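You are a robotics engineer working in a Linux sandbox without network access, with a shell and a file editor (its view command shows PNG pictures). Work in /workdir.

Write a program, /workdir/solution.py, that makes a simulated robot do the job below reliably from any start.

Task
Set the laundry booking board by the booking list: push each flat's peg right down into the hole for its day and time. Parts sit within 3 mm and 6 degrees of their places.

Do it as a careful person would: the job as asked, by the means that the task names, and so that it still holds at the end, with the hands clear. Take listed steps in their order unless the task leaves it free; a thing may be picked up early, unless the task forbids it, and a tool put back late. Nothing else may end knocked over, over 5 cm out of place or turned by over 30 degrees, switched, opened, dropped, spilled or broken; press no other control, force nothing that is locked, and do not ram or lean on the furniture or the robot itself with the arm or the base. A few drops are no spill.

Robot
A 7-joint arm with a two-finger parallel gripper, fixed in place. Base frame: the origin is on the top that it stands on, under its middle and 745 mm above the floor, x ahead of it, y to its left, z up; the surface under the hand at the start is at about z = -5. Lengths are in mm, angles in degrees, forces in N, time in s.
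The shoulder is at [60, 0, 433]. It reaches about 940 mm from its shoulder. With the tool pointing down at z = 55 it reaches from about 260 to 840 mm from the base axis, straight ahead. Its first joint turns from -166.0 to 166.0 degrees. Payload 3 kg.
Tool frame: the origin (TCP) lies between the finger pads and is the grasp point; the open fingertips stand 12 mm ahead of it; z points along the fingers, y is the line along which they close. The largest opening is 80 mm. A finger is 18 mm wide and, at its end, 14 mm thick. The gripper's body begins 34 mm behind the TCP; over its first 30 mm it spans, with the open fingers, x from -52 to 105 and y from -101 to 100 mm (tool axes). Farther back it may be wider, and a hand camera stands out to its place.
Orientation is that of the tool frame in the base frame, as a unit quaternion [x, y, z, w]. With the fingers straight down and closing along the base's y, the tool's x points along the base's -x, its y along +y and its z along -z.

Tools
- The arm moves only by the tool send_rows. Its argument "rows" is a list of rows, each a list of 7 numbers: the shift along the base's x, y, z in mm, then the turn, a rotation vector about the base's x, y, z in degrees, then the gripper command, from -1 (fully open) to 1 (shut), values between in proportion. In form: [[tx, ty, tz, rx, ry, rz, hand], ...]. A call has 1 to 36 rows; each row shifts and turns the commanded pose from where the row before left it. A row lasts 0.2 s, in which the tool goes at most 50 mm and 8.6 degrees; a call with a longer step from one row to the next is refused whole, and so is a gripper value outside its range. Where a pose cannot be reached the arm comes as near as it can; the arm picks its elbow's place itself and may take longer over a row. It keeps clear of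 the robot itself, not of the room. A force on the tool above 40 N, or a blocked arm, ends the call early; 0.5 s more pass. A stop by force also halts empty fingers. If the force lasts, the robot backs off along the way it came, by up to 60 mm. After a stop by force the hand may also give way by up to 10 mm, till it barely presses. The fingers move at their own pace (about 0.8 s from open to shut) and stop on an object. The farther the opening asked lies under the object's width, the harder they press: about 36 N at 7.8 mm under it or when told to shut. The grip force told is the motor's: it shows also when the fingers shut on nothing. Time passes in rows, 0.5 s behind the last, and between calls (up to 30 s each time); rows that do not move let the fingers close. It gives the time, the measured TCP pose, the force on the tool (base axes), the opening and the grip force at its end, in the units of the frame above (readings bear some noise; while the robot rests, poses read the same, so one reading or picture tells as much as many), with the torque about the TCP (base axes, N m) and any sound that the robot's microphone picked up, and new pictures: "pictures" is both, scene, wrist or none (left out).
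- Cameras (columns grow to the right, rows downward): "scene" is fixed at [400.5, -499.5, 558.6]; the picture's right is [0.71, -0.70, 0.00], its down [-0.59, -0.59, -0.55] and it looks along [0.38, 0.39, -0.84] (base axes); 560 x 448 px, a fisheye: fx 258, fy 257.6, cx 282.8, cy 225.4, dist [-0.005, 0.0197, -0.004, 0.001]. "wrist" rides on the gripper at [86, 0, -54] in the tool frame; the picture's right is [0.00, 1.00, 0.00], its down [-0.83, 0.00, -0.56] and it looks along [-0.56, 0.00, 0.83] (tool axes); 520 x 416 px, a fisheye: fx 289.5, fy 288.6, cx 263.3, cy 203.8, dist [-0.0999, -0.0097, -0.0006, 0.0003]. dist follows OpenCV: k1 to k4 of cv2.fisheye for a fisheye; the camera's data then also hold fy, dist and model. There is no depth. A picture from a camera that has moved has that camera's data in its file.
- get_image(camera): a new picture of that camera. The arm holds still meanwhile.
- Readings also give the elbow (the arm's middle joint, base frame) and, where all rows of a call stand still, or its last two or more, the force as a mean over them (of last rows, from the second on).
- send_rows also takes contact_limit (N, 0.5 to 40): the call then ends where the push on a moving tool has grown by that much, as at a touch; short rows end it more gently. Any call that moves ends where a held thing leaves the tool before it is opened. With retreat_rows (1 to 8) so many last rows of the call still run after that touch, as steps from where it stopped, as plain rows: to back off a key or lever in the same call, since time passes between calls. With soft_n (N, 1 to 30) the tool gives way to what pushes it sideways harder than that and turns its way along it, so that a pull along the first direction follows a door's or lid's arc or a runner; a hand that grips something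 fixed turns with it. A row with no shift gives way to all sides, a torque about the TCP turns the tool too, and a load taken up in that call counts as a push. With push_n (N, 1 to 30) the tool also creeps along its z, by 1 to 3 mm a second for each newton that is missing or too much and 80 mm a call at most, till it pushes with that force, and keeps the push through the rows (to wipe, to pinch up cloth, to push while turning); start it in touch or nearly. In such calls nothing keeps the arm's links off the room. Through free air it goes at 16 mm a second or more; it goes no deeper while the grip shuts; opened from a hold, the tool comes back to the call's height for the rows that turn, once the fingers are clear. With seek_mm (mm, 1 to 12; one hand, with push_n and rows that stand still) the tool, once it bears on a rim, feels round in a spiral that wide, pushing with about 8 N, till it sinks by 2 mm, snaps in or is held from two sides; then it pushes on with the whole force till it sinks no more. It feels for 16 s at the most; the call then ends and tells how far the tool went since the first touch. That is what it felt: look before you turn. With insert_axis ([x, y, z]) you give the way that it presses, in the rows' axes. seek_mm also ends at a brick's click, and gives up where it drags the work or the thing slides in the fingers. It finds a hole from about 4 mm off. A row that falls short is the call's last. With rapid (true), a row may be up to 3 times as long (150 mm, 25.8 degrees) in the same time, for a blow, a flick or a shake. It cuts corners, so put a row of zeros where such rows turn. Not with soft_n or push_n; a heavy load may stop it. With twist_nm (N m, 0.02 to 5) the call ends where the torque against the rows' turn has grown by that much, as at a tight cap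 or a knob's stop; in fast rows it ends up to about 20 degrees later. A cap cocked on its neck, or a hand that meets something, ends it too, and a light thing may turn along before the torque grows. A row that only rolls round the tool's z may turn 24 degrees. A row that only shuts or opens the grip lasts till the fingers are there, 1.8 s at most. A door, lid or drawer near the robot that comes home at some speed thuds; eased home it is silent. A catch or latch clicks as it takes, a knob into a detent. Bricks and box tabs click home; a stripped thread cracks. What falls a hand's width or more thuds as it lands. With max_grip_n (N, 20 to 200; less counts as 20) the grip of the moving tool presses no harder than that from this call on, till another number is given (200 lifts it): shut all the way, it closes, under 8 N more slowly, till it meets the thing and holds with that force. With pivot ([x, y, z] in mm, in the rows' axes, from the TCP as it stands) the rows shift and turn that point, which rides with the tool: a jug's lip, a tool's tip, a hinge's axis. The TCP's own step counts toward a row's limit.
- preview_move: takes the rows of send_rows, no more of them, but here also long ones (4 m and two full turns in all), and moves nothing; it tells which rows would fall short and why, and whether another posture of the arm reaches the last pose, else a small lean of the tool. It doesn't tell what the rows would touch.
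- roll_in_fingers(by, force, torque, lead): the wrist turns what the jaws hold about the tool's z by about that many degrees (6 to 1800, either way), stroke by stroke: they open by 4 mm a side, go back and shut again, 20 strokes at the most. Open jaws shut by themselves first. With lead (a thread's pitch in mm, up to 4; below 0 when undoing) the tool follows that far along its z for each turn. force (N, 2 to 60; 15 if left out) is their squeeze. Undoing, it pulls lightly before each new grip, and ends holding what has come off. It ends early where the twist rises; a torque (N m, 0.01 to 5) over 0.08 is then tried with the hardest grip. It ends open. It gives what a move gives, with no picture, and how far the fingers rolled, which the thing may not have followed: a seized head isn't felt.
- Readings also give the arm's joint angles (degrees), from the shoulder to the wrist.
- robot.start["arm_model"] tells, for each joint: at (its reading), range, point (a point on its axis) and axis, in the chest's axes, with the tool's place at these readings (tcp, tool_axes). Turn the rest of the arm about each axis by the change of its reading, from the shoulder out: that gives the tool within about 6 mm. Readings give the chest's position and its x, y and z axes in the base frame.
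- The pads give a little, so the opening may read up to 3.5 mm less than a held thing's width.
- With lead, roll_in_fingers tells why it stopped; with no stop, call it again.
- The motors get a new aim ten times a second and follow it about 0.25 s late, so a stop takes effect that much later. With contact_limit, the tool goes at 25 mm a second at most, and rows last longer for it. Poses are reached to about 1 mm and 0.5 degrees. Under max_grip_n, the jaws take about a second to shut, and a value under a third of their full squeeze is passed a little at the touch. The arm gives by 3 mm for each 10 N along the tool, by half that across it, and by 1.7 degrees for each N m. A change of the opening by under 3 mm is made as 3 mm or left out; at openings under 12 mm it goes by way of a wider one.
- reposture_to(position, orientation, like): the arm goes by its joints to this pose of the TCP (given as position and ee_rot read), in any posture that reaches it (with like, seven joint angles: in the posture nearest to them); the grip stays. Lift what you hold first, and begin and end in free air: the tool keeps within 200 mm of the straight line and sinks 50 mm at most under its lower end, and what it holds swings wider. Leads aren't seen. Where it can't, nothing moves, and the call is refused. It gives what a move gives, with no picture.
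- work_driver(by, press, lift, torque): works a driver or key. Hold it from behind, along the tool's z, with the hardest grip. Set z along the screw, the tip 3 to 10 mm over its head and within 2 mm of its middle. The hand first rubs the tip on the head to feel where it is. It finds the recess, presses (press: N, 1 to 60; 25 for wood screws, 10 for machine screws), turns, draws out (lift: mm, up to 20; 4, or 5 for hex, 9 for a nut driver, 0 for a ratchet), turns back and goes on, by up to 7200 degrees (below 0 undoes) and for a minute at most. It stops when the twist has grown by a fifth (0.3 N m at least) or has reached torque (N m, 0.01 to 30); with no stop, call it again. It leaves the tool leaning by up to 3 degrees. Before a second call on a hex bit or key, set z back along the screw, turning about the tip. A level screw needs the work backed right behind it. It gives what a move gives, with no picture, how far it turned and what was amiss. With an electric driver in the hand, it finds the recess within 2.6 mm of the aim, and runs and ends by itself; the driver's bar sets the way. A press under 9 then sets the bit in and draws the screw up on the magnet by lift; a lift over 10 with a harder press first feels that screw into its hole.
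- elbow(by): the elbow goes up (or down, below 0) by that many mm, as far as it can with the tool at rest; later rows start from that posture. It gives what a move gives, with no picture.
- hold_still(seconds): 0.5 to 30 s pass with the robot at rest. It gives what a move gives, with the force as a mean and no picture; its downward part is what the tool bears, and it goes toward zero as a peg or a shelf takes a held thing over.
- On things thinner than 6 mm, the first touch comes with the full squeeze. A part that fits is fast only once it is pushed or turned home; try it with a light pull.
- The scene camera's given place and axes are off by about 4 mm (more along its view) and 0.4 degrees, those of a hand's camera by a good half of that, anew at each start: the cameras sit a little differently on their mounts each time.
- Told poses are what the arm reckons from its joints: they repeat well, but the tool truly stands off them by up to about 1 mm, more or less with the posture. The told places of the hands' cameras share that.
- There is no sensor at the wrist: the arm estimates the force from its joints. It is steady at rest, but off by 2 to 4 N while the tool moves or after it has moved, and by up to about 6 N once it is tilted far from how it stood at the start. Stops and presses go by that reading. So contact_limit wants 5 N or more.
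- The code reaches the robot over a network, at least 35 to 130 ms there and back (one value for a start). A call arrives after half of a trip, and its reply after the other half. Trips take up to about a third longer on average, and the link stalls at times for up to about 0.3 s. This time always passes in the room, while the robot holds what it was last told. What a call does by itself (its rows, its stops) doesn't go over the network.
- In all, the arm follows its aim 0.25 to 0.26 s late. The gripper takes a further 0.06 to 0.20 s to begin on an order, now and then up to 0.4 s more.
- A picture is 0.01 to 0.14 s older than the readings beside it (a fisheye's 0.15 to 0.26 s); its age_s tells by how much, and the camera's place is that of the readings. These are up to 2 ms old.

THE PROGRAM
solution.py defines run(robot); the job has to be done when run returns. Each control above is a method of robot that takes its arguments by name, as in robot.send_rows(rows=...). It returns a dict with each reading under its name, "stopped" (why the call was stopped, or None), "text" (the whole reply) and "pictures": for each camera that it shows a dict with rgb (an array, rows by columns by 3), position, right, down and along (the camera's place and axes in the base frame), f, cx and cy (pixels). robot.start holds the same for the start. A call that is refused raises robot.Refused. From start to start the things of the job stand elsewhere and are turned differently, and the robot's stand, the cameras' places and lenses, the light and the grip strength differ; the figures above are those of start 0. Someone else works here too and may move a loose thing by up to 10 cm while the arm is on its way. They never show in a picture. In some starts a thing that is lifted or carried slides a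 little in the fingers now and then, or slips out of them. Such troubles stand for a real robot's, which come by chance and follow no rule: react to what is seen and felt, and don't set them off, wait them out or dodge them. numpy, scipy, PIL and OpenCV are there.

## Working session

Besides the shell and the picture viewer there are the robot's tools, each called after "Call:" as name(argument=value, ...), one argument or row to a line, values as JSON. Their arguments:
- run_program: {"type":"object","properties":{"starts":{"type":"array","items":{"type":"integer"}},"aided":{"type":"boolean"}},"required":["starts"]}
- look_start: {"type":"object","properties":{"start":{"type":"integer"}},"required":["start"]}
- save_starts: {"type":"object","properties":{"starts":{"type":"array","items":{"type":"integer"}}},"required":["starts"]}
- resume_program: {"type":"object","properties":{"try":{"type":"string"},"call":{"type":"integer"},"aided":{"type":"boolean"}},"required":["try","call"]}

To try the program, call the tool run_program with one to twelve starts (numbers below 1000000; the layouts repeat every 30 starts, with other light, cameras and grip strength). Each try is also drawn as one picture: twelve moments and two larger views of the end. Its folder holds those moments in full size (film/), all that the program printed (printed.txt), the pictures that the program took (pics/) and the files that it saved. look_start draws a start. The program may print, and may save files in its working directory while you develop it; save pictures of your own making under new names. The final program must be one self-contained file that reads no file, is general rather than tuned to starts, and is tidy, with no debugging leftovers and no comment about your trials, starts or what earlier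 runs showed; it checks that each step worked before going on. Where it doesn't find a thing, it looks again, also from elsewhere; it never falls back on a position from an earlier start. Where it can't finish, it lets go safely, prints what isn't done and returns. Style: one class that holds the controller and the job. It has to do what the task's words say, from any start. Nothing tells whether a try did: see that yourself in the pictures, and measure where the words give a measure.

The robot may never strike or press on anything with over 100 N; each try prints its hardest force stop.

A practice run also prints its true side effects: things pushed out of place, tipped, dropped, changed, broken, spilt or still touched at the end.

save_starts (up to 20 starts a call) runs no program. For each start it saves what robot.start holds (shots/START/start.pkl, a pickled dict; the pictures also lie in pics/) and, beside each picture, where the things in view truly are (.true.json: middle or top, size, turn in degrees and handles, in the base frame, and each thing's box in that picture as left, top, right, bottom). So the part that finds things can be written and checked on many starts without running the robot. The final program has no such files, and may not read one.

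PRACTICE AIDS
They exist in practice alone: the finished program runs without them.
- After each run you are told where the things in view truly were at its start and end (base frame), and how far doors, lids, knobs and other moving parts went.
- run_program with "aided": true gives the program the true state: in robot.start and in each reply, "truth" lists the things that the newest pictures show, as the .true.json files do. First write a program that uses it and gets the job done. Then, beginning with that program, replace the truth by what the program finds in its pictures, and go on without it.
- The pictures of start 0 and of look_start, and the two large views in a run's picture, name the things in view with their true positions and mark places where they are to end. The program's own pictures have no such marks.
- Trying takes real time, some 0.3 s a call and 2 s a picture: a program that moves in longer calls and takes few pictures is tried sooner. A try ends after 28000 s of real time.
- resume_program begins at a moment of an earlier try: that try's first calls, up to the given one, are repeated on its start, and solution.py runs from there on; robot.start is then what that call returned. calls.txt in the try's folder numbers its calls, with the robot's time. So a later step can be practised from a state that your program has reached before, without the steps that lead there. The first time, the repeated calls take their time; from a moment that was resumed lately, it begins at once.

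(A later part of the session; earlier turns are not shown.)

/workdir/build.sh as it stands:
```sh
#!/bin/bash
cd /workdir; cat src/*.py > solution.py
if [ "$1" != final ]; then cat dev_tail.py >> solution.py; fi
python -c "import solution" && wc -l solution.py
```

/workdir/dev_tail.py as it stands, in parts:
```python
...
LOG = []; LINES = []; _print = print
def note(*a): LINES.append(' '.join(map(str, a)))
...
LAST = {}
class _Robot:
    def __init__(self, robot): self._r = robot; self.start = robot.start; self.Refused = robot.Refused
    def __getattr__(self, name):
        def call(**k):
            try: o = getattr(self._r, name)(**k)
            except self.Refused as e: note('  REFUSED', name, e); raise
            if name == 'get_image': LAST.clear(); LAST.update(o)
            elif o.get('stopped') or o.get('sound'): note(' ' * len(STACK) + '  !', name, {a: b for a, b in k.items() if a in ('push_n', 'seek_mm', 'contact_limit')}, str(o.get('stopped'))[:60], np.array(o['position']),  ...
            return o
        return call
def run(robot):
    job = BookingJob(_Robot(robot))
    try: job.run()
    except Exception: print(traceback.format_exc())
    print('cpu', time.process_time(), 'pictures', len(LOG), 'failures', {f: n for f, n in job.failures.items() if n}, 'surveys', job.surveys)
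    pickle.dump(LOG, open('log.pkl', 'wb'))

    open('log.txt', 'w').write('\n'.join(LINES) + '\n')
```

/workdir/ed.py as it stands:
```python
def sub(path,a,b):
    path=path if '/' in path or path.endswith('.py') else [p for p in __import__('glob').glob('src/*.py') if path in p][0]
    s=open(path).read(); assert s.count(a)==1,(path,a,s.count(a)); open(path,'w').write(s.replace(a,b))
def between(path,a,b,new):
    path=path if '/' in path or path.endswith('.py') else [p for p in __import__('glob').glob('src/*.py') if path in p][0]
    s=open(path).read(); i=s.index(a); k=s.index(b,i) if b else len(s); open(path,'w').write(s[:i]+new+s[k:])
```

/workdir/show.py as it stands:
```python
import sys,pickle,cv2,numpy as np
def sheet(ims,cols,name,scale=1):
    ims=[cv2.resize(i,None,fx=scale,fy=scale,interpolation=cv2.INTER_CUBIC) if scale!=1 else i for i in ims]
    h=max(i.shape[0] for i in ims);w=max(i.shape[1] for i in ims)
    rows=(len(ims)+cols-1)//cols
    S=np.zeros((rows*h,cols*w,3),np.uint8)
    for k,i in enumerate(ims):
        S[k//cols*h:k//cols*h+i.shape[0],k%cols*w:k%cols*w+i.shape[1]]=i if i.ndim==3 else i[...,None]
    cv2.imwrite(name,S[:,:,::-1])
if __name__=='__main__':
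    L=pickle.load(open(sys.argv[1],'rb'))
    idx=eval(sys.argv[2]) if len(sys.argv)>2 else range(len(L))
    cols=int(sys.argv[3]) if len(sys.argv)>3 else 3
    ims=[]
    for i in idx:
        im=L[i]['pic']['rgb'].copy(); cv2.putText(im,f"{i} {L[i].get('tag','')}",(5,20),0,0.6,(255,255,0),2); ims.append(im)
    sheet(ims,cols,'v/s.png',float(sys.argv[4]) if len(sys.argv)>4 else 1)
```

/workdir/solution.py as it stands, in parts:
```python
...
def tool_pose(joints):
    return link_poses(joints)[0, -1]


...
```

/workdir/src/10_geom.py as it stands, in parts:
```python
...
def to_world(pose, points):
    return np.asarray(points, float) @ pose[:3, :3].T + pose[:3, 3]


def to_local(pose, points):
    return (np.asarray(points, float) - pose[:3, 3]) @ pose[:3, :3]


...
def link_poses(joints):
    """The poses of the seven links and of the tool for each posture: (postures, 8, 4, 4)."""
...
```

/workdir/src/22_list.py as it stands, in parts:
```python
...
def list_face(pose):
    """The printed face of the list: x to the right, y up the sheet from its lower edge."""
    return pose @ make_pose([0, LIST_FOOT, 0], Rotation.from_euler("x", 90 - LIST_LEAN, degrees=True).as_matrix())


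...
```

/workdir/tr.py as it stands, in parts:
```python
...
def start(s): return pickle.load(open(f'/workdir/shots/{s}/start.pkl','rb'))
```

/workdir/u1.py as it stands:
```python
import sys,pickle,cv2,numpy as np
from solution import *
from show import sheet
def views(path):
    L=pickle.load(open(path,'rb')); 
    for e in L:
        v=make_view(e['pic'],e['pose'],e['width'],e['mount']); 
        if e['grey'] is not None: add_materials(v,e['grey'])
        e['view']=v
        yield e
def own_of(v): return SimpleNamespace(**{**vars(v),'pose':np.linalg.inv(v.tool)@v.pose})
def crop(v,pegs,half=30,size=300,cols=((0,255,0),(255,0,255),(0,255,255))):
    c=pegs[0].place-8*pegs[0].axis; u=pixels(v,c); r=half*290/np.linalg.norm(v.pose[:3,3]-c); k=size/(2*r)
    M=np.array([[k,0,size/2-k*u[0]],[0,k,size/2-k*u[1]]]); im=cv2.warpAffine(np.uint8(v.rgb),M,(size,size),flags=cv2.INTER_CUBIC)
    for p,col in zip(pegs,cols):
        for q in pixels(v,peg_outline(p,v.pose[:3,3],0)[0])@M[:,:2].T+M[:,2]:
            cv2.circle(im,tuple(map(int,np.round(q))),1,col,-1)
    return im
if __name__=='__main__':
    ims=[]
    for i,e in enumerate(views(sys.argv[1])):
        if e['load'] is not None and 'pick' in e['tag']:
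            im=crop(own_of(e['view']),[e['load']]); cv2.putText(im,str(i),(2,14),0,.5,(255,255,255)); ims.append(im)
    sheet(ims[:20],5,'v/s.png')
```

```bash
cd /workdir && ls runs/013_start40/film; cat > u7.py <<'E'
from u1 import *
np.set_printoptions(precision=0,suppress=True,linewidth=200)
L=pickle.load(open(sys.argv[1],'rb')); P=L[8]['list']
S=to_world(list_face(P),[[x,y,0] for x in np.linspace(-210,210,43) for y in np.linspace(0,306,31)])
for i in range(*eval(sys.argv[2])):
    e=L[i]; links=link_poses(e['q'])[0]; o=''
    for name,k,a,b in (('upper',2,[0,0,-316],[0,0,0]),('elbow',3,[0,0,-60],[0,0,60]),('fore',4,[0,0,-300],[0,0,0]),('w6',5,[0,0,0],[88,0,0]),('w7',6,[0,0,0],[0,0,107])):
        A=to_world(links[k],np.linspace(a,b,31)); D=np.linalg.norm(A[:,None]-S[None],axis=2); m,n=np.unravel_index(D.argmin(),D.shape)
        if D.min()<140: o+=f" {name} {D.min():.0f} at{to_local(links[k],S[n])}"
    print(i,e['tag'][-16:],e['q'],o)
E
python u7.py runs/013_start40/log.pkl 50,76; python u7.py runs/013_start33/log.pkl 87,116
```

```text
00_0s.png
01_34s.png
02_52s.png
03_99s.png
04_119s.png
05_151s.png
06_180s.png
07_226s.png
08_267s.png
09_331s.png
10_391s.png
11_480s.png
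50 ack/let_go:black [ -26.   52.   -1.   97.   56.   44. -133.]  fore 104 at[ 95. -41. -37.] w6 110 at[-94. -41.  41.]
51 black/pick:black [ -7.  49.  -3.  90. -27.  54. -50.] 
52 black/pick:black [ -6.  64.  -1.  77. -48.  72. -38.] 
53 black/pick:black [ -6.  64.  -2.  77. -47.  72. -38.] 
54 k/set_down:black [ -31.   65.    6.   72.   26.   71. -142.] 
55 ack/let_go:black [ -32.   63.    7.   74.   26.   71. -142.] 
56 black/pick:black [ -19.   48.    0.  101.    0.   30. -139.]  fore 88 at[ 86. -17. -12.] w6 89 at[-80. -33.  17.]
57 black/pick:black [ -19.   48.    1.  101.   -1.   31. -138.]  fore 88 at[ 87. -14. -13.] w6 89 at[-81. -34.  14.]
58 ack/insert:black [  34.   30.    0.  139.   -2.   11. -144.] 
59 ack/let_go:black [  33.   31.    1.  139.   -4.   11. -142.] 
60 ome:red/pick:red [  -4.   44.   -7.  113.   -5.   -2. -163.]  fore 88 at[ 66. -49.  32.] w6 88 at[-67. -30.  49.]
61 ome:red/pick:red [-16.  58.  -1.  91. 113.  45.  34.]  fore 88 at[-56. -68. -64.] w6 99 at[13. 42. 89.] w7 122 at[ 88.  82. -17.]
62 ome:red/pick:red [-17.  57.  -1.  91. 112.  45.  33.]  fore 89 at[-56. -69. -63.] w6 99 at[14. 41. 90.] w7 121 at[ 83.  85. -24.]
63 red/set_down:red [ -24.   55.    0.   95.   48.   37. -124.]  fore 85 at[ 71. -47. -48.] w6 97 at[-85. -15.  46.]
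64 n:red/let_go:red [ -23.   53.   -0.   96.   48.   38. -123.]  fore 91 at[ 75. -51. -36.] w6 98 at[-81. -18.  51.]
65 ome:red/pick:red [ -7.  52.  -1.  85. -27.  57. -50.] 
66 ome:red/pick:red [ -2.  68.  -4.  68. -42.  75. -41.] 
67 ome:red/pick:red [ -2.  69.  -5.  68. -42.  76. -41.] 
68 red/set_down:red [ -31.   65.    6.   72.   26.   71. -142.] 
69 n:red/let_go:red [ -32.   63.    7.   73.   25.   72. -142.] 
70 ome:red/pick:red [ -19.   48.    0.  102.    0.   30. -139.]  fore 87 at[ 85. -15. -11.] w6 87 at[-79. -34.  15.]
71 ome:red/pick:red [ -20.   48.    1.  101.   -1.   31. -138.]  fore 89 at[ 88. -14. -11.] w6 90 at[-81. -36.  14.]
72 e:red/insert:red [  32.   40.    1.  116.   -2.   24. -116.] 
73 t:red/let_go:red [  30.   40.    2.  116.   -3.   24. -116.] 
74 survey [ 88. -12.   5. 159. -45.  33. -68.] 
75 survey [ 74.  23.  -0. 115. -38.  33. -96.] 
87 pink/let_go:pink [  50.   40.    0.  118.    0.   23. -139.] 
88 ome:red/pick:red [  3.  35.  -3. 118. -38.  39. -47.] 
89 ome:red/pick:red [-19.  72.  -1.  60.  24. 107.  19.] 
90 ome:red/pick:red [-19.  72.  -1.  60.  24. 106.  19.] 
91 red/set_down:red [ -19.   43.    0.  119.   62.   27. -136.]  fore 94 at[ 67. -66. -18.] w6 96 at[-68. -14.  66.]
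92 n:red/let_go:red [ -19.   41.    1.  120.   61.   28. -135.]  fore 96 at[ 70. -65.  -7.] w6 96 at[-65. -27.  65.]
93 ome:red/pick:red [ -0.  37.  -3. 112. -28.  47. -41.] 
94 ome:red/pick:red [  4.  53.  -6.  99. -42.  66. -29.] 
95 ome:red/pick:red [  4.  52.  -6. 100. -42.  65. -29.] 
96 red/set_down:red [ -21.   52.    0.   94.   25.   67. -158.] 
97 n:red/let_go:red [ -22.   50.    1.   96.   24.   68. -158.] 
98 ome:red/pick:red [   1.   39.  -12.  122.   22.   20. -149.]  fore 90 at[ 75. -48.   8.] w6 90 at[-68. -33.  48.]
99 ome:red/pick:red [   2.   39.  -13.  122.   23.   21. -149.]  fore 91 at[ 75. -50.   8.] w6 91 at[-67. -34.  50.]
100 e:red/insert:red [  36.   39.    1.  118.   -2.   23. -112.] 
101 t:red/let_go:red [  35.   40.    2.  117.   -3.   23. -110.] 
102 green/pick:green [  13.   44.  -14.  112.  -20.    2. -136.] 
103 green/pick:green [  -2.   62.    2.   76.   -2.   41. -135.] 
104 green/pick:green [  -2.   62.    1.   76.   -2.   41. -135.] 
105 n/set_down:green [   9.   46.  -18.  119.   38.   21. -140.]  fore 87 at[ 65. -56.  14.] w6 87 at[-55. -37.  56.]
106 een/let_go:green [   9.   44.  -19.  120.   37.   22. -139.]  fore 91 at[ 64. -64.  10.] w6 91 at[-56. -33.  64.]
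107 green/pick:green [ 10.  34. -13. 122. -33.  34. -53.] 
108 green/pick:green [ -21.   46.    1.  107.   35.   50. -149.] 
109 green/pick:green [ -21.   46.    1.  107.   36.   50. -149.] 
110 n/set_down:green [  2.  56.  -1.  94. -47.  76. -26.] 
111 een/let_go:green [  3.  54.  -2.  95. -47.  76. -27.] 
112 green/pick:green [-13.  38.  -0. 123.   0.  19. -29.]  fore 83 at[82. -6.  8.] w6 83 at[-75. -34.   6.]
113 green/pick:green [-14.  38.   0. 124.   0.  18. -29.]  fore 81 at[81. -5.  9.] w6 81 at[-74. -34.   5.]
114 een/insert:green [ 26.  41.   3. 113.  -4.  26. -19.] 
115 een/let_go:green [ 26.  42.   3. 113.  -4.  26. -19.] 
```

View /workdir/runs/013_start40/film.png

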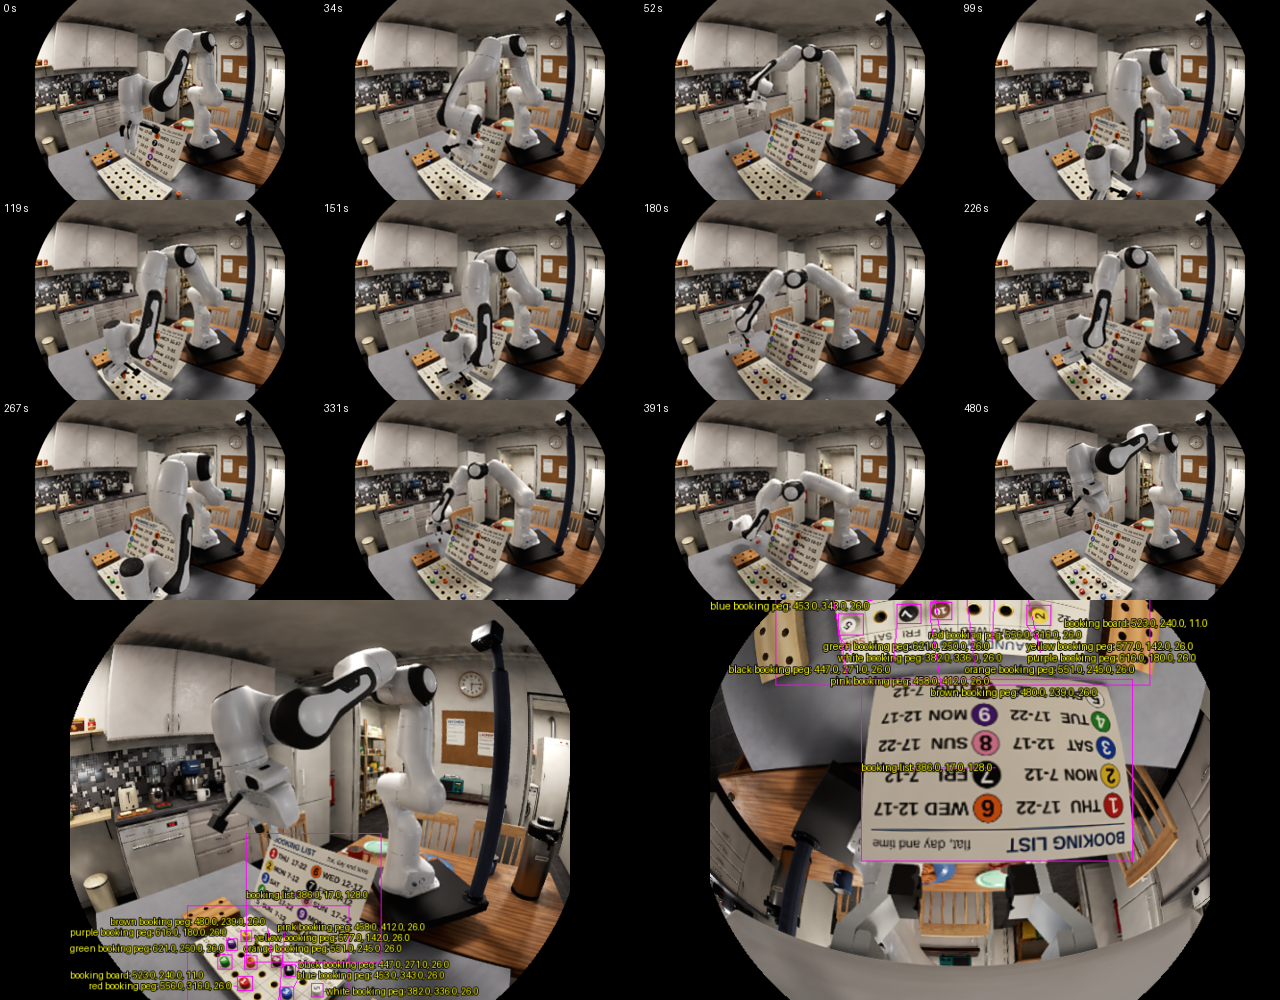

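```bash
cd /workdir && python - <<'E'
from ed import *
between('dev_tail.py','class _Robot:','def run(robot):','''CALLS = []
class _Robot:
    def __init__(self, robot):
        self._r = robot; self.start = robot.start; self.Refused = robot.Refused; self.q = robot.start['joint angles']; self.where = {}
    def __getattr__(self, name):
        def call(**k):
            try: o = getattr(self._r, name)(**k)
            except self.Refused as e:
                CALLS.append((name, k, self.q, None)); note('  REFUSED', len(CALLS), name, np.array(self.q), np.array(k.get('like', 0)), e); raise
            if name == 'get_image':
                LAST.clear(); LAST.update(o); return o
            CALLS.append((name, k, self.q, o['joint angles'], o['position'], o['ft_force'], o['width'], o['time_s'], '/'.join(STACK[-2:])))
            if o.get('stopped') or o.get('sound'): note(' ' * len(STACK) + '  !', len(CALLS), name, {a: b for a, b in k.items() if a in ('push_n', 'seek_mm', 'contact_limit')}, str(o.get('stopped'))[:60], o.get('sound') or '', np.array(o['position']), np.array(o['ft_force']), o['width'])
            if 'like' in k and np.abs(np.array(k['like']) - o['joint angles']).max() > 2 and not o.get('stopped'): note('  OTHER POSTURE', len(CALLS), np.array(k['like']), np.array(o['joint angles']))
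            if 'truth' in self.start and WATCH[0] <= len(LOG) <= WATCH[1]:
                for t in self._r.get_image(camera='scene')['truth']:
                    n, c = t['name'], np.array(t['centre'] + [t['yaw_deg'] if 'yaw_deg' in t else 0])
                    if not n.endswith('peg') and np.abs(c - self.where.get(n, c)).max() > 0: note('  MOVED', n, self.where[n], c, len(CALLS), name, np.array(self.q), np.array(o['joint angles']))
                    self.where[n] = c
            self.q = o['joint angles']
            return o
        return call
WATCH = (45, 76)
''')
sub('dev_tail.py',"    pickle.dump(LOG, open('log.pkl', 'wb'))","    pickle.dump(LOG, open('log.pkl', 'wb')); pickle.dump(CALLS, open('calls.pkl', 'wb'))")
E
./build.sh; python - <<'E'
import json,glob
print(json.load(open(glob.glob('/workdir/shots/10/pics/*scene*.true.json')[0])))
E
```

```text
1752 solution.py
{'time_s': 0.0, 'things': [{'name': 'booking board', 'centre': [523.0, 241.0, 11.0], 'size': [390.0, 220.0, 32.0], 'yaw': 135.0, 'tilt': 0, 'foot_top_z': [-5.0, 27.0], 'box': [109, 217, 215, 271]}, {'name': 'red booking peg', 'centre': [772.0, -140.0, 16.0], 'size': [26.0, 26.0, 42.0], 'yaw': 46.0, 'tilt': 180, 'foot_top_z': [-5.0, 37.0], 'box': [274, 253, 282, 265]}, {'name': 'yellow booking peg', 'centre': [350.0, 503.0, 24.0], 'size': [26.0, 26.0, 42.0], 'yaw': 134.0, 'tilt': 0, 'foot_top_z': [3.0, 45.0], 'box': [101, 224, 107, 232]}, {'name': 'blue booking peg', 'centre': [687.0, 84.0, 16.0], 'size': [26.0, 26.0, 42.0], 'yaw': 122.0, 'tilt': 0, 'foot_top_z': [-5.0, 37.0], 'box': [213, 233, 221, 244]}, {'name': 'green booking peg', 'centre': [758.0, -53.0, 16.0], 'size': [26.0, 26.0, 42.0], 'yaw': -71.0, 'tilt': 0, 'foot_top_z': [-5.0, 37.0], 'box': [253, 241, 261, 252]}, {'name': 'white booking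 peg', 'centre': [235.0, 481.0, 24.0], 'size': [26.0, 26.0, 42.0], 'yaw': 134.0, 'tilt': 0, 'foot_top_z': [3.0, 45.0], 'box': [81, 241, 88, 249]}, {'name': 'orange booking peg', 'centre': [285.0, 337.0, 16.0], 'size': [26.0, 26.0, 42.0], 'yaw': -152.0, 'tilt': 0, 'foot_top_z': [-5.0, 37.0], 'box': [99, 255, 108, 266]}, {'name': 'black booking peg', 'centre': [906.0, -6.0, 16.0], 'size': [26.0, 26.0, 42.0], 'yaw': 173.0, 'tilt': 180, 'foot_top_z': [-5.0, 37.0], 'box': [273, 214, 280, 225]}, {'name': 'pink booking peg', 'centre': [282.0, 527.0, 24.0], 'size': [26.0, 26.0, 42.0], 'yaw': 134.0, 'tilt': 0, 'foot_top_z': [3.0, 45.0], 'box': [87, 230, 94, 237]}, {'name': 'purple booking peg', 'centre': [303.0, 458.0, 24.0], 'size': [26.0, 26.0, 42.0], 'yaw': 134.0, 'tilt': 0, 'foot_top_z': [3.0, 45.0], 'box': [94, 235, 102, 243]}, {'name': 'brown booking peg', 'centre': [689.0, 28.0, 24.0], 'size': [26.0, 26.0, 42.0], 'yaw': 135.0, 'tilt': 0, 'foot_top_z': [3.0, 45.0], 'box': [222, 238, 231, 248]}, {'name': 'beige peg block', 'centre': [281.0, 481.0, 10.0], 'size': [120.0, 186.0, 30.0], 'yaw': 134.0, 'tilt': 0, 'foot_top_z': [-5.0, 25.0], 'box': [75, 224, 116, 265]}]}
```

```bash
cd /workdir && sed -i "s/\[t\['yaw_deg'\] if 'yaw_deg' in t else 0\]/[t['yaw']]/" dev_tail.py && ./build.sh && python - <<'E'
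import json,glob
for s in (10,3,25):
  for f in glob.glob(f'/workdir/shots/{s}/pics/*.true.json'):
    print(s,f[-20:],[t for t in json.load(open(f))['things'] if 'list' in t['name']])
E
```

```text
1752 solution.py
10 /000_wrist.true.json []
10 /000_scene.true.json []
3 /000_wrist.true.json [{'name': 'booking list', 'centre': [315.0, 87.0, 128.0], 'size': [420.0, 193.0, 265.0], 'yaw': 137.0, 'tilt': 0, 'foot_top_z': [-5.0, 260.0], 'box': [8, -32, 520, 167]}]
3 /000_scene.true.json [{'name': 'booking list', 'centre': [315.0, 87.0, 128.0], 'size': [420.0, 193.0, 265.0], 'yaw': 137.0, 'tilt': 0, 'foot_top_z': [-5.0, 260.0], 'box': [400, 250, 539, 428]}]
25 /000_wrist.true.json [{'name': 'booking list', 'centre': [385.0, 36.0, 128.0], 'size': [420.0, 193.0, 265.0], 'yaw': 135.0, 'tilt': 0, 'foot_top_z': [-5.0, 260.0], 'box': [-17, -38, 511, 185]}]
25 /000_scene.true.json [{'name': 'booking list', 'centre': [385.0, 36.0, 128.0], 'size': [420.0, 193.0, 265.0], 'yaw': 135.0, 'tilt': 0, 'foot_top_z': [-5.0, 260.0], 'box': [161, 72, 278, 211]}]
```

Call:
run_program(
  starts=[40],
  aided=true,
)

```text
start 40: the program ran to its end; ended at 370 s after 272 calls; force stops 0; side effects: none; picture: runs/014_start40/film.png
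truly, at the start (base frame, mm): booking board middle [523.0, 240.0, 11.0], turned 135.0 degrees; red booking peg middle [772.0, -141.0, 16.0], turned 46.0 degrees; yellow booking peg middle [350.0, 503.0, 24.0], turned 134.0 degrees; blue booking peg middle [687.0, 84.0, 16.0], turned 121.0 degrees; green booking peg middle [758.0, -53.0, 16.0], turned -71.0 degrees; white booking peg middle [235.0, 481.0, 24.0], turned 134.0 degrees; orange booking peg middle [285.0, 337.0, 16.0], turned -152.0 degrees; black booking peg middle [906.0, -6.0, 16.0], turned 173.0 degrees; pink booking peg middle [283.0, 527.0, 24.0], turned 134.0 degrees; purple booking peg middle [303.0, 458.0, 24.0], turned 134.0 degrees; brown booking peg middle [689.0, 28.0, 24.0], turned 135.0 degrees; booking list middle [392.0, 16.0, 128.0], turned 137.0 degrees; beige peg block middle [281.0, 481.0, 10.0], turned 134.0 degrees; brown peg block middle [735.0, 28.0, 10.0], turned 135.0 degrees
truly, at the end (base frame, mm): booking board middle [523.0, 240.0, 11.0], turned 135.0 degrees; red booking peg middle [93.0, 440.0, 8.0], turned -50.0 degrees; yellow booking peg middle [577.0, 141.0, 26.0], turned 54.0 degrees; blue booking peg middle [453.0, 343.0, 26.0], turned 146.0 degrees; green booking peg middle [621.0, 250.0, 26.0], turned -36.0 degrees; white booking peg middle [382.0, 337.0, 26.0], turned 84.0 degrees; orange booking peg middle [551.0, 245.0, 26.0], turned 178.0 degrees; black booking peg middle [848.0, -56.0, 16.0], turned 174.0 degrees; pink booking peg middle [459.0, 413.0, 26.0], turned 124.0 degrees; purple booking peg middle [615.0, 180.0, 26.0], turned 89.0 degrees; brown booking peg middle [479.0, 240.0, 26.0], turned 145.0 degrees; beige peg block middle [281.0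, 481.0, 10.0], turned 134.0 degrees
Stopped: no place was found to set the red peg down
Not done: these pegs are not in their holes: red, black
cpu 86.58625554 pictures 67 failures {'black': 1} surveys 2
```

```bash
cd /workdir && grep -n "MOVED\|OTHER\|!" runs/014_start40/log.txt | cut -c1-260; grep REFUSED runs/014_start40/log.txt | head -8 | cut -c1-160; grep -n -B3 -A3 "black.*False" runs/014_start40/log.txt | cut -c1-150
```

```text
2:  OTHER POSTURE 3 [  21.6   -6.3    4.6  128.8   -4.6   71.7 -197. ] [  17.    -6.1    9.2  128.6   -4.1   71.9 -197.3]
4:  OTHER POSTURE 4 [  28.2   23.5    1.7  130.3   -1.5   26.3 -194. ] [  24.2   23.6    5.4  130.2   -5.1   26.7 -191.6]
8:  OTHER POSTURE 9 [ 70.1  -7.2  -6.4 153.9  43.8  35.1  67. ] [ 67.4  -7.2  -3.5 154.   44.3  35.2  66.7]
9:  OTHER POSTURE 10 [ 61.   18.1  -2.8 121.3  41.7  35.4  85. ] [ 63.1  18.2  -5.1 121.2  42.7  36.   84.3]
10:  OTHER POSTURE 11 [ 48.5   8.5  -7.8 132.5  35.1  49.2  55. ] [ 50.4   8.4  -9.9 132.6  35.5  49.3  54.8]
31:  OTHER POSTURE 30 [ 55.7  27.9   0.2 150.1  -2.2   2.1  58. ] [ 54.3  28.    0.8 150.   -5.    2.   60.2]
93:  OTHER POSTURE 124 [ 56.7  29.6   1.  101.8  32.5  50.   76. ] [ 54.8  29.7   3.  101.7  31.3  49.9  77. ]
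94:  OTHER POSTURE 125 [ 55.2   5.2   8.  135.1  18.8  59.9  31. ] [ 53.    5.1  10.3 135.1  18.6  59.8  31.3]
115:  OTHER POSTURE 140 [ 96.5  28.8   0.3 127.  -24.1  45.6 -23. ] [ 94.3  28.9   2.4 126.8 -25.5  46.2 -22.1]
142:  OTHER POSTURE 162 [  89.6   35.4    8.6  140.5 -118.2   53.    -8. ] [  87.3   35.6   10.6  140.5 -118.2   53.9   -8.8]
  REFUSED 8 reposture_to [ 34.3  20.9  -1.9 136.9 135.8  10.   33.2] [ 58.4   4.5   3.6 136.8  27.   54.2  43. ] it found no way there; nothing moved
  REFUSED 147 reposture_to [  87.3   35.5   10.6  140.6 -117.7   53.9   -8.8] [  84.    42.8    2.2  114.6    2.7   61.5 -176. ] it found no way there; nothing 
  REFUSED 148 reposture_to [  87.3   35.5   10.6  140.6 -117.7   53.9   -8.8] [  81.1   41.8    1.3  116.9   15.2   58.9 -170. ] it found no way there; nothing 
  REFUSED 149 reposture_to [  87.3   35.5   10.6  140.6 -117.7   53.9   -8.8] [  76.3   40.1    2.9  121.5   27.1   53.6 -164. ] it found no way there; nothing 
  REFUSED 150 reposture_to [  87.3   35.5   10.6  140.6 -117.7   53.9   -8.8] [  86.2   42.8    3.9  114.8  -10.1   61.6 -182. ] it found no way there; nothing 
  REFUSED 151 reposture_to [  87.3   35.5   10.6  140.6 -117.7   53.9   -8.8] [  94.8   41.5   -0.8  117.8  -18.3   58.1 -191. ] it found no way there; nothing 
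  REFUSED 152 reposture_to [  87.3   35.5   10.6  140.6 -117.7   53.9   -8.8] [  84.    42.8    2.2  114.6    2.7   61.5 -176. ] it found no way there; nothing 
  REFUSED 153 reposture_to [  87.3   35.5   10.6  140.6 -117.7   53.9   -8.8] [  81.1   41.8    1.3  116.9   15.2   58.9 -170. ] it found no way there; nothing 
87-265s p46 bring_home:pink -> True  cpu2
88-  270s p47 confirm:black -> True peg[906.4  -6.6   4. ][   0    0 -100] q0.91 e67 l132 cpu0
89-  go 9 {width=16.0 cost=255.5 gap=4.2 opening=30.0 descent=55.0 tilt=45} hang -135
90:  274s p48 confirm:black -> False None cpu0
91: 274s p48 pick:black -> False  cpu2
92:274s p48 bring_home:black -> False  cpu2
93-  OTHER POSTURE 124 [ 56.7  29.6   1.  101.8  32.5  50.   76. ] [ 54.8  29.7   3.  101.7  31.3  49.9  77. ]
94-  OTHER POSTURE 125 [ 55.2   5.2   8.  135.1  18.8  59.9  31. ] [ 53.    5.1  10.3 135.1  18.6  59.8  31.3]
95-292s p56 survey -> None 
```

```bash
cd /workdir && cat > u8.py <<'E'
from u1 import *
from scipy.spatial.transform import Slerp
np.set_printoptions(precision=0,suppress=True,linewidth=200)
R=[]
for p in sys.argv[1:]:
  for c in pickle.load(open(p,'rb')):
    if c[0]!='reposture_to': continue
    a,b=np.array(c[2]),np.array(c[1]['like']); P=link_poses(np.linspace(a,b,21))[:,-1]; x=P[:,:3,3]
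    stray=np.linalg.norm(x-np.linspace(x[0],x[-1],21),axis=1).max(); sink=min(x[0,2],x[-1,2])-x[:,2].min()
    r=Rotation.from_matrix(P[:,:3,:3]); dev=np.degrees((Slerp([0,1],r[[0,-1]])(np.linspace(0,1,21)).inv()*r).magnitude().max())
    R.append((c[3] is None,stray,sink,dev,np.degrees((r[0].inv()*r[-1]).magnitude()),np.linalg.norm(x[0]-x[-1]),*(b-a)))
R=np.array(R,float)
print(np.unique(R[R[:,0]==1].round(),axis=0)); A=R[R[:,0]==0]; print(A.max(0),A.min(0))
for k in (1,3,10,12): print(A[np.argsort(-np.abs(A[:,k]))[:4]])
E
python u8.py runs/014_start40/calls.pkl
```

```text
[[   1.   44.    0.   32.  115.    8.    7.    6.  -11.  -23.   99.    4. -182.]
 [   1.   53.    1.   35.  105.    6.   -1.    7.   -7.  -26.  108.    8. -173.]
 [   1.   65.    3.   39.   97.    5.   -3.    7.   -8.  -26.  120.    8. -167.]
 [   1.   76.    6.   41.   92.    4.   -6.    6.   -9.  -24.  133.    5. -161.]
 [   1.   83.    9.   42.   90.    4.  -11.    5.   -8.  -19.  145.   -0. -155.]
 [   1.   83.    9.   42.   90.    5.  -11.    5.   -8.  -19.  145.   -0. -155.]
 [   1.  101.    0.   13.  135.  343.   24.  -16.    5.   -0. -109.   44.   10.]]
[  0. 108.   3. 180. 180. 629.  63.  48.  11.  86. 133.  79. 181.] [   0.    0.    0.    0.    0.    1.  -56.  -57.  -16.  -84.  -93.  -81. -243.]
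[[   0.  108.    1.    4.   83.  629.  -56.   36.    3.  -75.   24.   32.   13.]
 [   0.   79.    0.   16.  142.  459.   41.  -57.   -7.   79.  -22.  -15. -119.]
 [   0.   67.    0.    7.   95.  332.   36.  -28.   -4.   17.  -92.   25.   34.]
 [   0.   66.    0.   11.  159.  468.   63.   22.    6.  -11.  -13.  -22.  -91.]]
[[   0.    6.    0.  180.  101.   98.    7.  -17.    4.   16.  -26.   -1. -243.]
 [   0.   45.    3.  180.  180.  100.   13.   48.  -11.  -84.    2.   79.  181.]
 [   0.   79.    0.   16.  142.  459.   41.  -57.   -7.   79.  -22.  -15. -119.]
 [   0.    6.    0.   13.   93.   94.   19.   -9.   -3.    1.  -48.    6.  138.]]
[[  0.  30.   0.   7. 180.  63.   2.  -1.   0.   4. 133. -15.  51.]
 [  0.  33.   0.   6.  83.  82.  -5.   7.   6.  14. -93.   7.  14.]
 [  0.  67.   0.   7.  95. 332.  36. -28.  -4.  17. -92.  25.  34.]
 [  0.   6.   0.  13.  93.  94.  19.  -9.  -3.   1. -48.   6. 138.]]
[[   0.    6.    0.  180.  101.   98.    7.  -17.    4.   16.  -26.   -1. -243.]
 [   0.   45.    3.  180.  180.  100.   13.   48.  -11.  -84.    2.   79.  181.]
 [   0.    6.    0.   13.   93.   94.   19.   -9.   -3.    1.  -48.    6.  138.]
 [   0.   79.    0.   16.  142.  459.   41.  -57.   -7.   79.  -22.  -15. -119.]]
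```

```bash
cd /workdir && sed -n '250,272p' runs/014_start40/calls.txt | tr '\n' ';'; sed -n '8,20p' runs/014_start40/calls.txt | tr '\n' ';'; ./build.sh final; cat >> solution.py <<'E'

def run(robot):
    np.set_printoptions(precision=0, suppress=True, linewidth=200)
    q = [np.array(robot.start['joint angles'])]
    def go(goal, tag):
        p = tool_pose(goal)
        try:
            o = robot.reposture_to(position=p[:3, 3].tolist(), like=goal.tolist(), orientation=Rotation.from_matrix(p[:3, :3]).as_quat().tolist())
            q[0] = np.array(o['joint angles']); print(tag, 'ok', q[0], o['stopped']); return True
        except robot.Refused as e:
            print(tag, 'REFUSED', goal); return False
    a = q[0]; b = np.array([84., 42.8, 2.2, 114.6, 2.7, 61.5, -176.]); print(a)
    for f in (1, .9, .75, .5, .25, .1):
        if go(a + f * (b - a), f): break
    go(b, 'rest'); go(a, 'back')
    go(b, 'again')
    for f in (.9, .75, .5, .25, .1, 0): go(a + f * (b - a), f)
E
```

```text
250 363.1 s get_image;251 366.5 s send_rows;252 366.6 s get_image;253 367.5 s send_rows;254 367.6 s get_image;255 369.6 s send_rows;256 369.6 s get_image;8 25.4 s reposture_to;9 25.4 s get_image;10 28.8 s reposture_to;11 28.8 s get_image;12 32.9 s reposture_to;13 33.0 s get_image;14 38.4 s reposture_to;15 38.5 s get_image;16 40.4 s reposture_to;17 40.5 s get_image;18 42.3 s reposture_to;19 42.4 s get_image;20 44.8 s reposture_to;1667 solution.py
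```

```bash
cd /workdir && tail -32 runs/014_start40/calls.txt | tr '\n' ';'
```

```text
225 340.7 s get_image;226 342.1 s send_rows;227 342.1 s get_image;228 342.2 s get_image;229 346.6 s reposture_to;230 346.6 s get_image;231 346.7 s get_image;232 350.9 s reposture_to;233 351.0 s get_image;234 352.0 s send_rows;235 352.0 s get_image;236 352.1 s get_image;237 353.0 s send_rows;238 353.1 s get_image;239 356.1 s send_rows;240 356.1 s get_image;241 357.3 s send_rows;242 357.4 s get_image;243 358.8 s send_rows;244 358.8 s get_image;245 358.9 s get_image;246 360.1 s get_image;247 361.0 s get_image;248 362.1 s get_image;249 363.1 s reposture_to;250 363.1 s get_image;251 366.5 s send_rows;252 366.6 s get_image;253 367.5 s send_rows;254 367.6 s get_image;255 369.6 s send_rows;256 369.6 s get_image;
```

Call:
resume_program(
  try="014_start40",
  call=245,
)

```text
start 40: the program ran to its end; ended at 371 s after 11 calls; force stops 0; side effects: booking red is still touched; picture: runs/015_start40/film.png
truly, at the start (base frame, mm): booking board middle [523.0, 240.0, 11.0], turned 135.0 degrees; red booking peg middle [772.0, -141.0, 16.0], turned 46.0 degrees; yellow booking peg middle [350.0, 503.0, 24.0], turned 134.0 degrees; blue booking peg middle [687.0, 84.0, 16.0], turned 121.0 degrees; green booking peg middle [758.0, -53.0, 16.0], turned -71.0 degrees; white booking peg middle [235.0, 481.0, 24.0], turned 134.0 degrees; orange booking peg middle [285.0, 337.0, 16.0], turned -152.0 degrees; black booking peg middle [906.0, -6.0, 16.0], turned 173.0 degrees; pink booking peg middle [283.0, 527.0, 24.0], turned 134.0 degrees; purple booking peg middle [303.0, 458.0, 24.0], turned 134.0 degrees; brown booking peg middle [689.0, 28.0, 24.0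], turned 135.0 degrees; booking list middle [392.0, 16.0, 128.0], turned 137.0 degrees; beige peg block middle [281.0, 481.0, 10.0], turned 134.0 degrees; brown peg block middle [735.0, 28.0, 10.0], turned 135.0 degrees
truly, at the end (base frame, mm): booking board middle [523.0, 240.0, 11.0], turned 135.0 degrees; red booking peg middle [91.0, 444.0, 63.0], turned -50.0 degrees; yellow booking peg middle [577.0, 141.0, 26.0], turned 54.0 degrees; blue booking peg middle [452.0, 343.0, 26.0], turned 145.0 degrees; green booking peg middle [621.0, 251.0, 26.0], turned -36.0 degrees; white booking peg middle [382.0, 337.0, 26.0], turned 84.0 degrees; orange booking peg middle [551.0, 245.0, 26.0], turned 178.0 degrees; black booking peg middle [848.0, -56.0, 16.0], turned 174.0 degrees; pink booking peg middle [459.0, 413.0, 26.0], turned 124.0 degrees; purple booking peg middle [615.0, 180.0, 26.0], turned 89.0 degrees; brown booking peg middle [479.0, 240.0, 26.0], turned 145.0 degrees; beige peg block middle [281.0, 481.0, 10.0], turned 134.0 degrees
[  87.   36.   11.  140. -118.   54.   -8.]
1 REFUSED [  84.   43.    2.  115.    3.   62. -176.]
0.9 ok [  84.   42.    3.  117.   -9.   60. -160.] None
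rest ok [  80.   43.    6.  115.   -0.   61. -174.] None
back REFUSED [  87.   36.   11.  140. -118.   54.   -8.]
again ok [  80.   43.    6.  115.   -0.   61. -174.] None
0.9 ok [  84.   42.    4.  117.  -10.   61. -159.] None
0.75 ok [  84.   41.    5.  121.  -28.   60. -134.] None
0.5 ok [ 84.  39.   8. 127. -58.  59. -92.] None
0.25 ok [ 85.  37.  10. 134. -88.  56. -50.] None
0.1 ok [  88.   36.    9.  138. -106.   55.  -25.] None
0 ok [  88.   36.   11.  140. -117.   54.   -8.] None
```

```bash
cd /workdir && python - <<'E'
n=0
for l in open('runs/013_start40/calls.txt'):
    w=l.split()
    if w[-1]=='get_image': n+=1
    if 49<=n<=75: print(w[0],w[-1][:4]+(str(n-1) if w[-1]=='get_image' else ''),end='; ')
E
cat > solution.py <<'E'
def run(robot):
    print(robot.start['joint angles'], [(t['centre'], t['yaw']) for t in robot.get_image(camera='scene')['truth'] if 'list' in t['name']])
E
```

```text
169 get_48; 170 repo; 171 repo; 172 get_49; 173 send; 174 send; 175 send; 176 send; 177 get_50; 178 repo; 179 get_51; 180 repo; 181 send; 182 get_52; 183 send; 184 send; 185 send; 186 send; 187 get_53; 188 repo; 189 get_54; 190 send; 191 send; 192 send; 193 send; 194 get_55; 195 repo; 196 send; 197 get_56; 198 send; 199 send; 200 send; 201 send; 202 get_57; 203 repo; 204 repo; 205 repo; 206 get_58; 207 send; 208 send; 209 send; 210 send; 211 send; 212 send; 213 get_59; 214 repo; 215 get_60; 216 repo; 217 repo; 218 send; 219 get_61; 220 send; 221 send; 222 send; 223 send; 224 get_62; 225 repo; 226 get_63; 227 send; 228 send; 229 send; 230 send; 231 get_64; 232 repo; 233 get_65; 234 repo; 235 send; 236 get_66; 237 send; 238 send; 239 send; 240 send; 241 get_67; 242 repo; 243 get_68; 244 send; 245 send; 246 send; 247 send; 248 get_69; 249 repo; 250 send; 251 get_70; 252 send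; 253 send; 254 send; 255 send; 256 get_71; 257 repo; 258 repo; 259 get_72; 260 send; 261 send; 262 send; 263 send; 264 send; 265 get_73; 266 repo; 267 get_74; 268 repo; 
```

```bash
cd /workdir && ls && ls src && wc -l src/* && cat build.sh && cat ed.py
```

```text
base.py
build.sh
cam.py
dev_collect.py
dev_tail.py
e1.py
e2.py
e3.py
ed.py
kin.py
lab.py
lab2.py
lab3.py
lab4.py
lib.py
m1.py
m2.py
m3.py
m4.py
m5.py
pics
runs
sheet.py
shots
show.py
solution.py
src
start0
t1.py
t10.py
t11.py
t12.py
t13.py
t14.py
t15.py
t2.py
t3.py
t4.py
t5.py
t6.py
t7.py
t8.py
t9.py
tr.py
u1.py
u2.py
u3.py
u4.py
u5.py
u6.py
u7.py
u8.py
v
00_head.py
10_geom.py
20_view.py
22_list.py
24_things.py
26_pegs.py
28_grasps.py
30_class.py
40_motion.py
50_see.py
60_job.py
   77 src/00_head.py
  196 src/10_geom.py
  171 src/20_view.py
   91 src/22_list.py
  165 src/24_things.py
  111 src/26_pegs.py
   90 src/28_grasps.py
   19 src/30_class.py
  252 src/40_motion.py
  219 src/50_see.py
  276 src/60_job.py
 1667 total
#!/bin/bash
cd /workdir; cat src/*.py > solution.py
if [ "$1" != final ]; then cat dev_tail.py >> solution.py; fi
python -c "import solution" && wc -l solution.py
def sub(path,a,b):
    path=path if '/' in path or path.endswith('.py') else [p for p in __import__('glob').glob('src/*.py') if path in p][0]
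    s=open(path).read(); assert s.count(a)==1,(path,a,s.count(a)); open(path,'w').write(s.replace(a,b))
def between(path,a,b,new):
    path=path if '/' in path or path.endswith('.py') else [p for p in __import__('glob').glob('src/*.py') if path in p][0]
    s=open(path).read(); i=s.index(a); k=s.index(b,i) if b else len(s); open(path,'w').write(s[:i]+new+s[k:])
```

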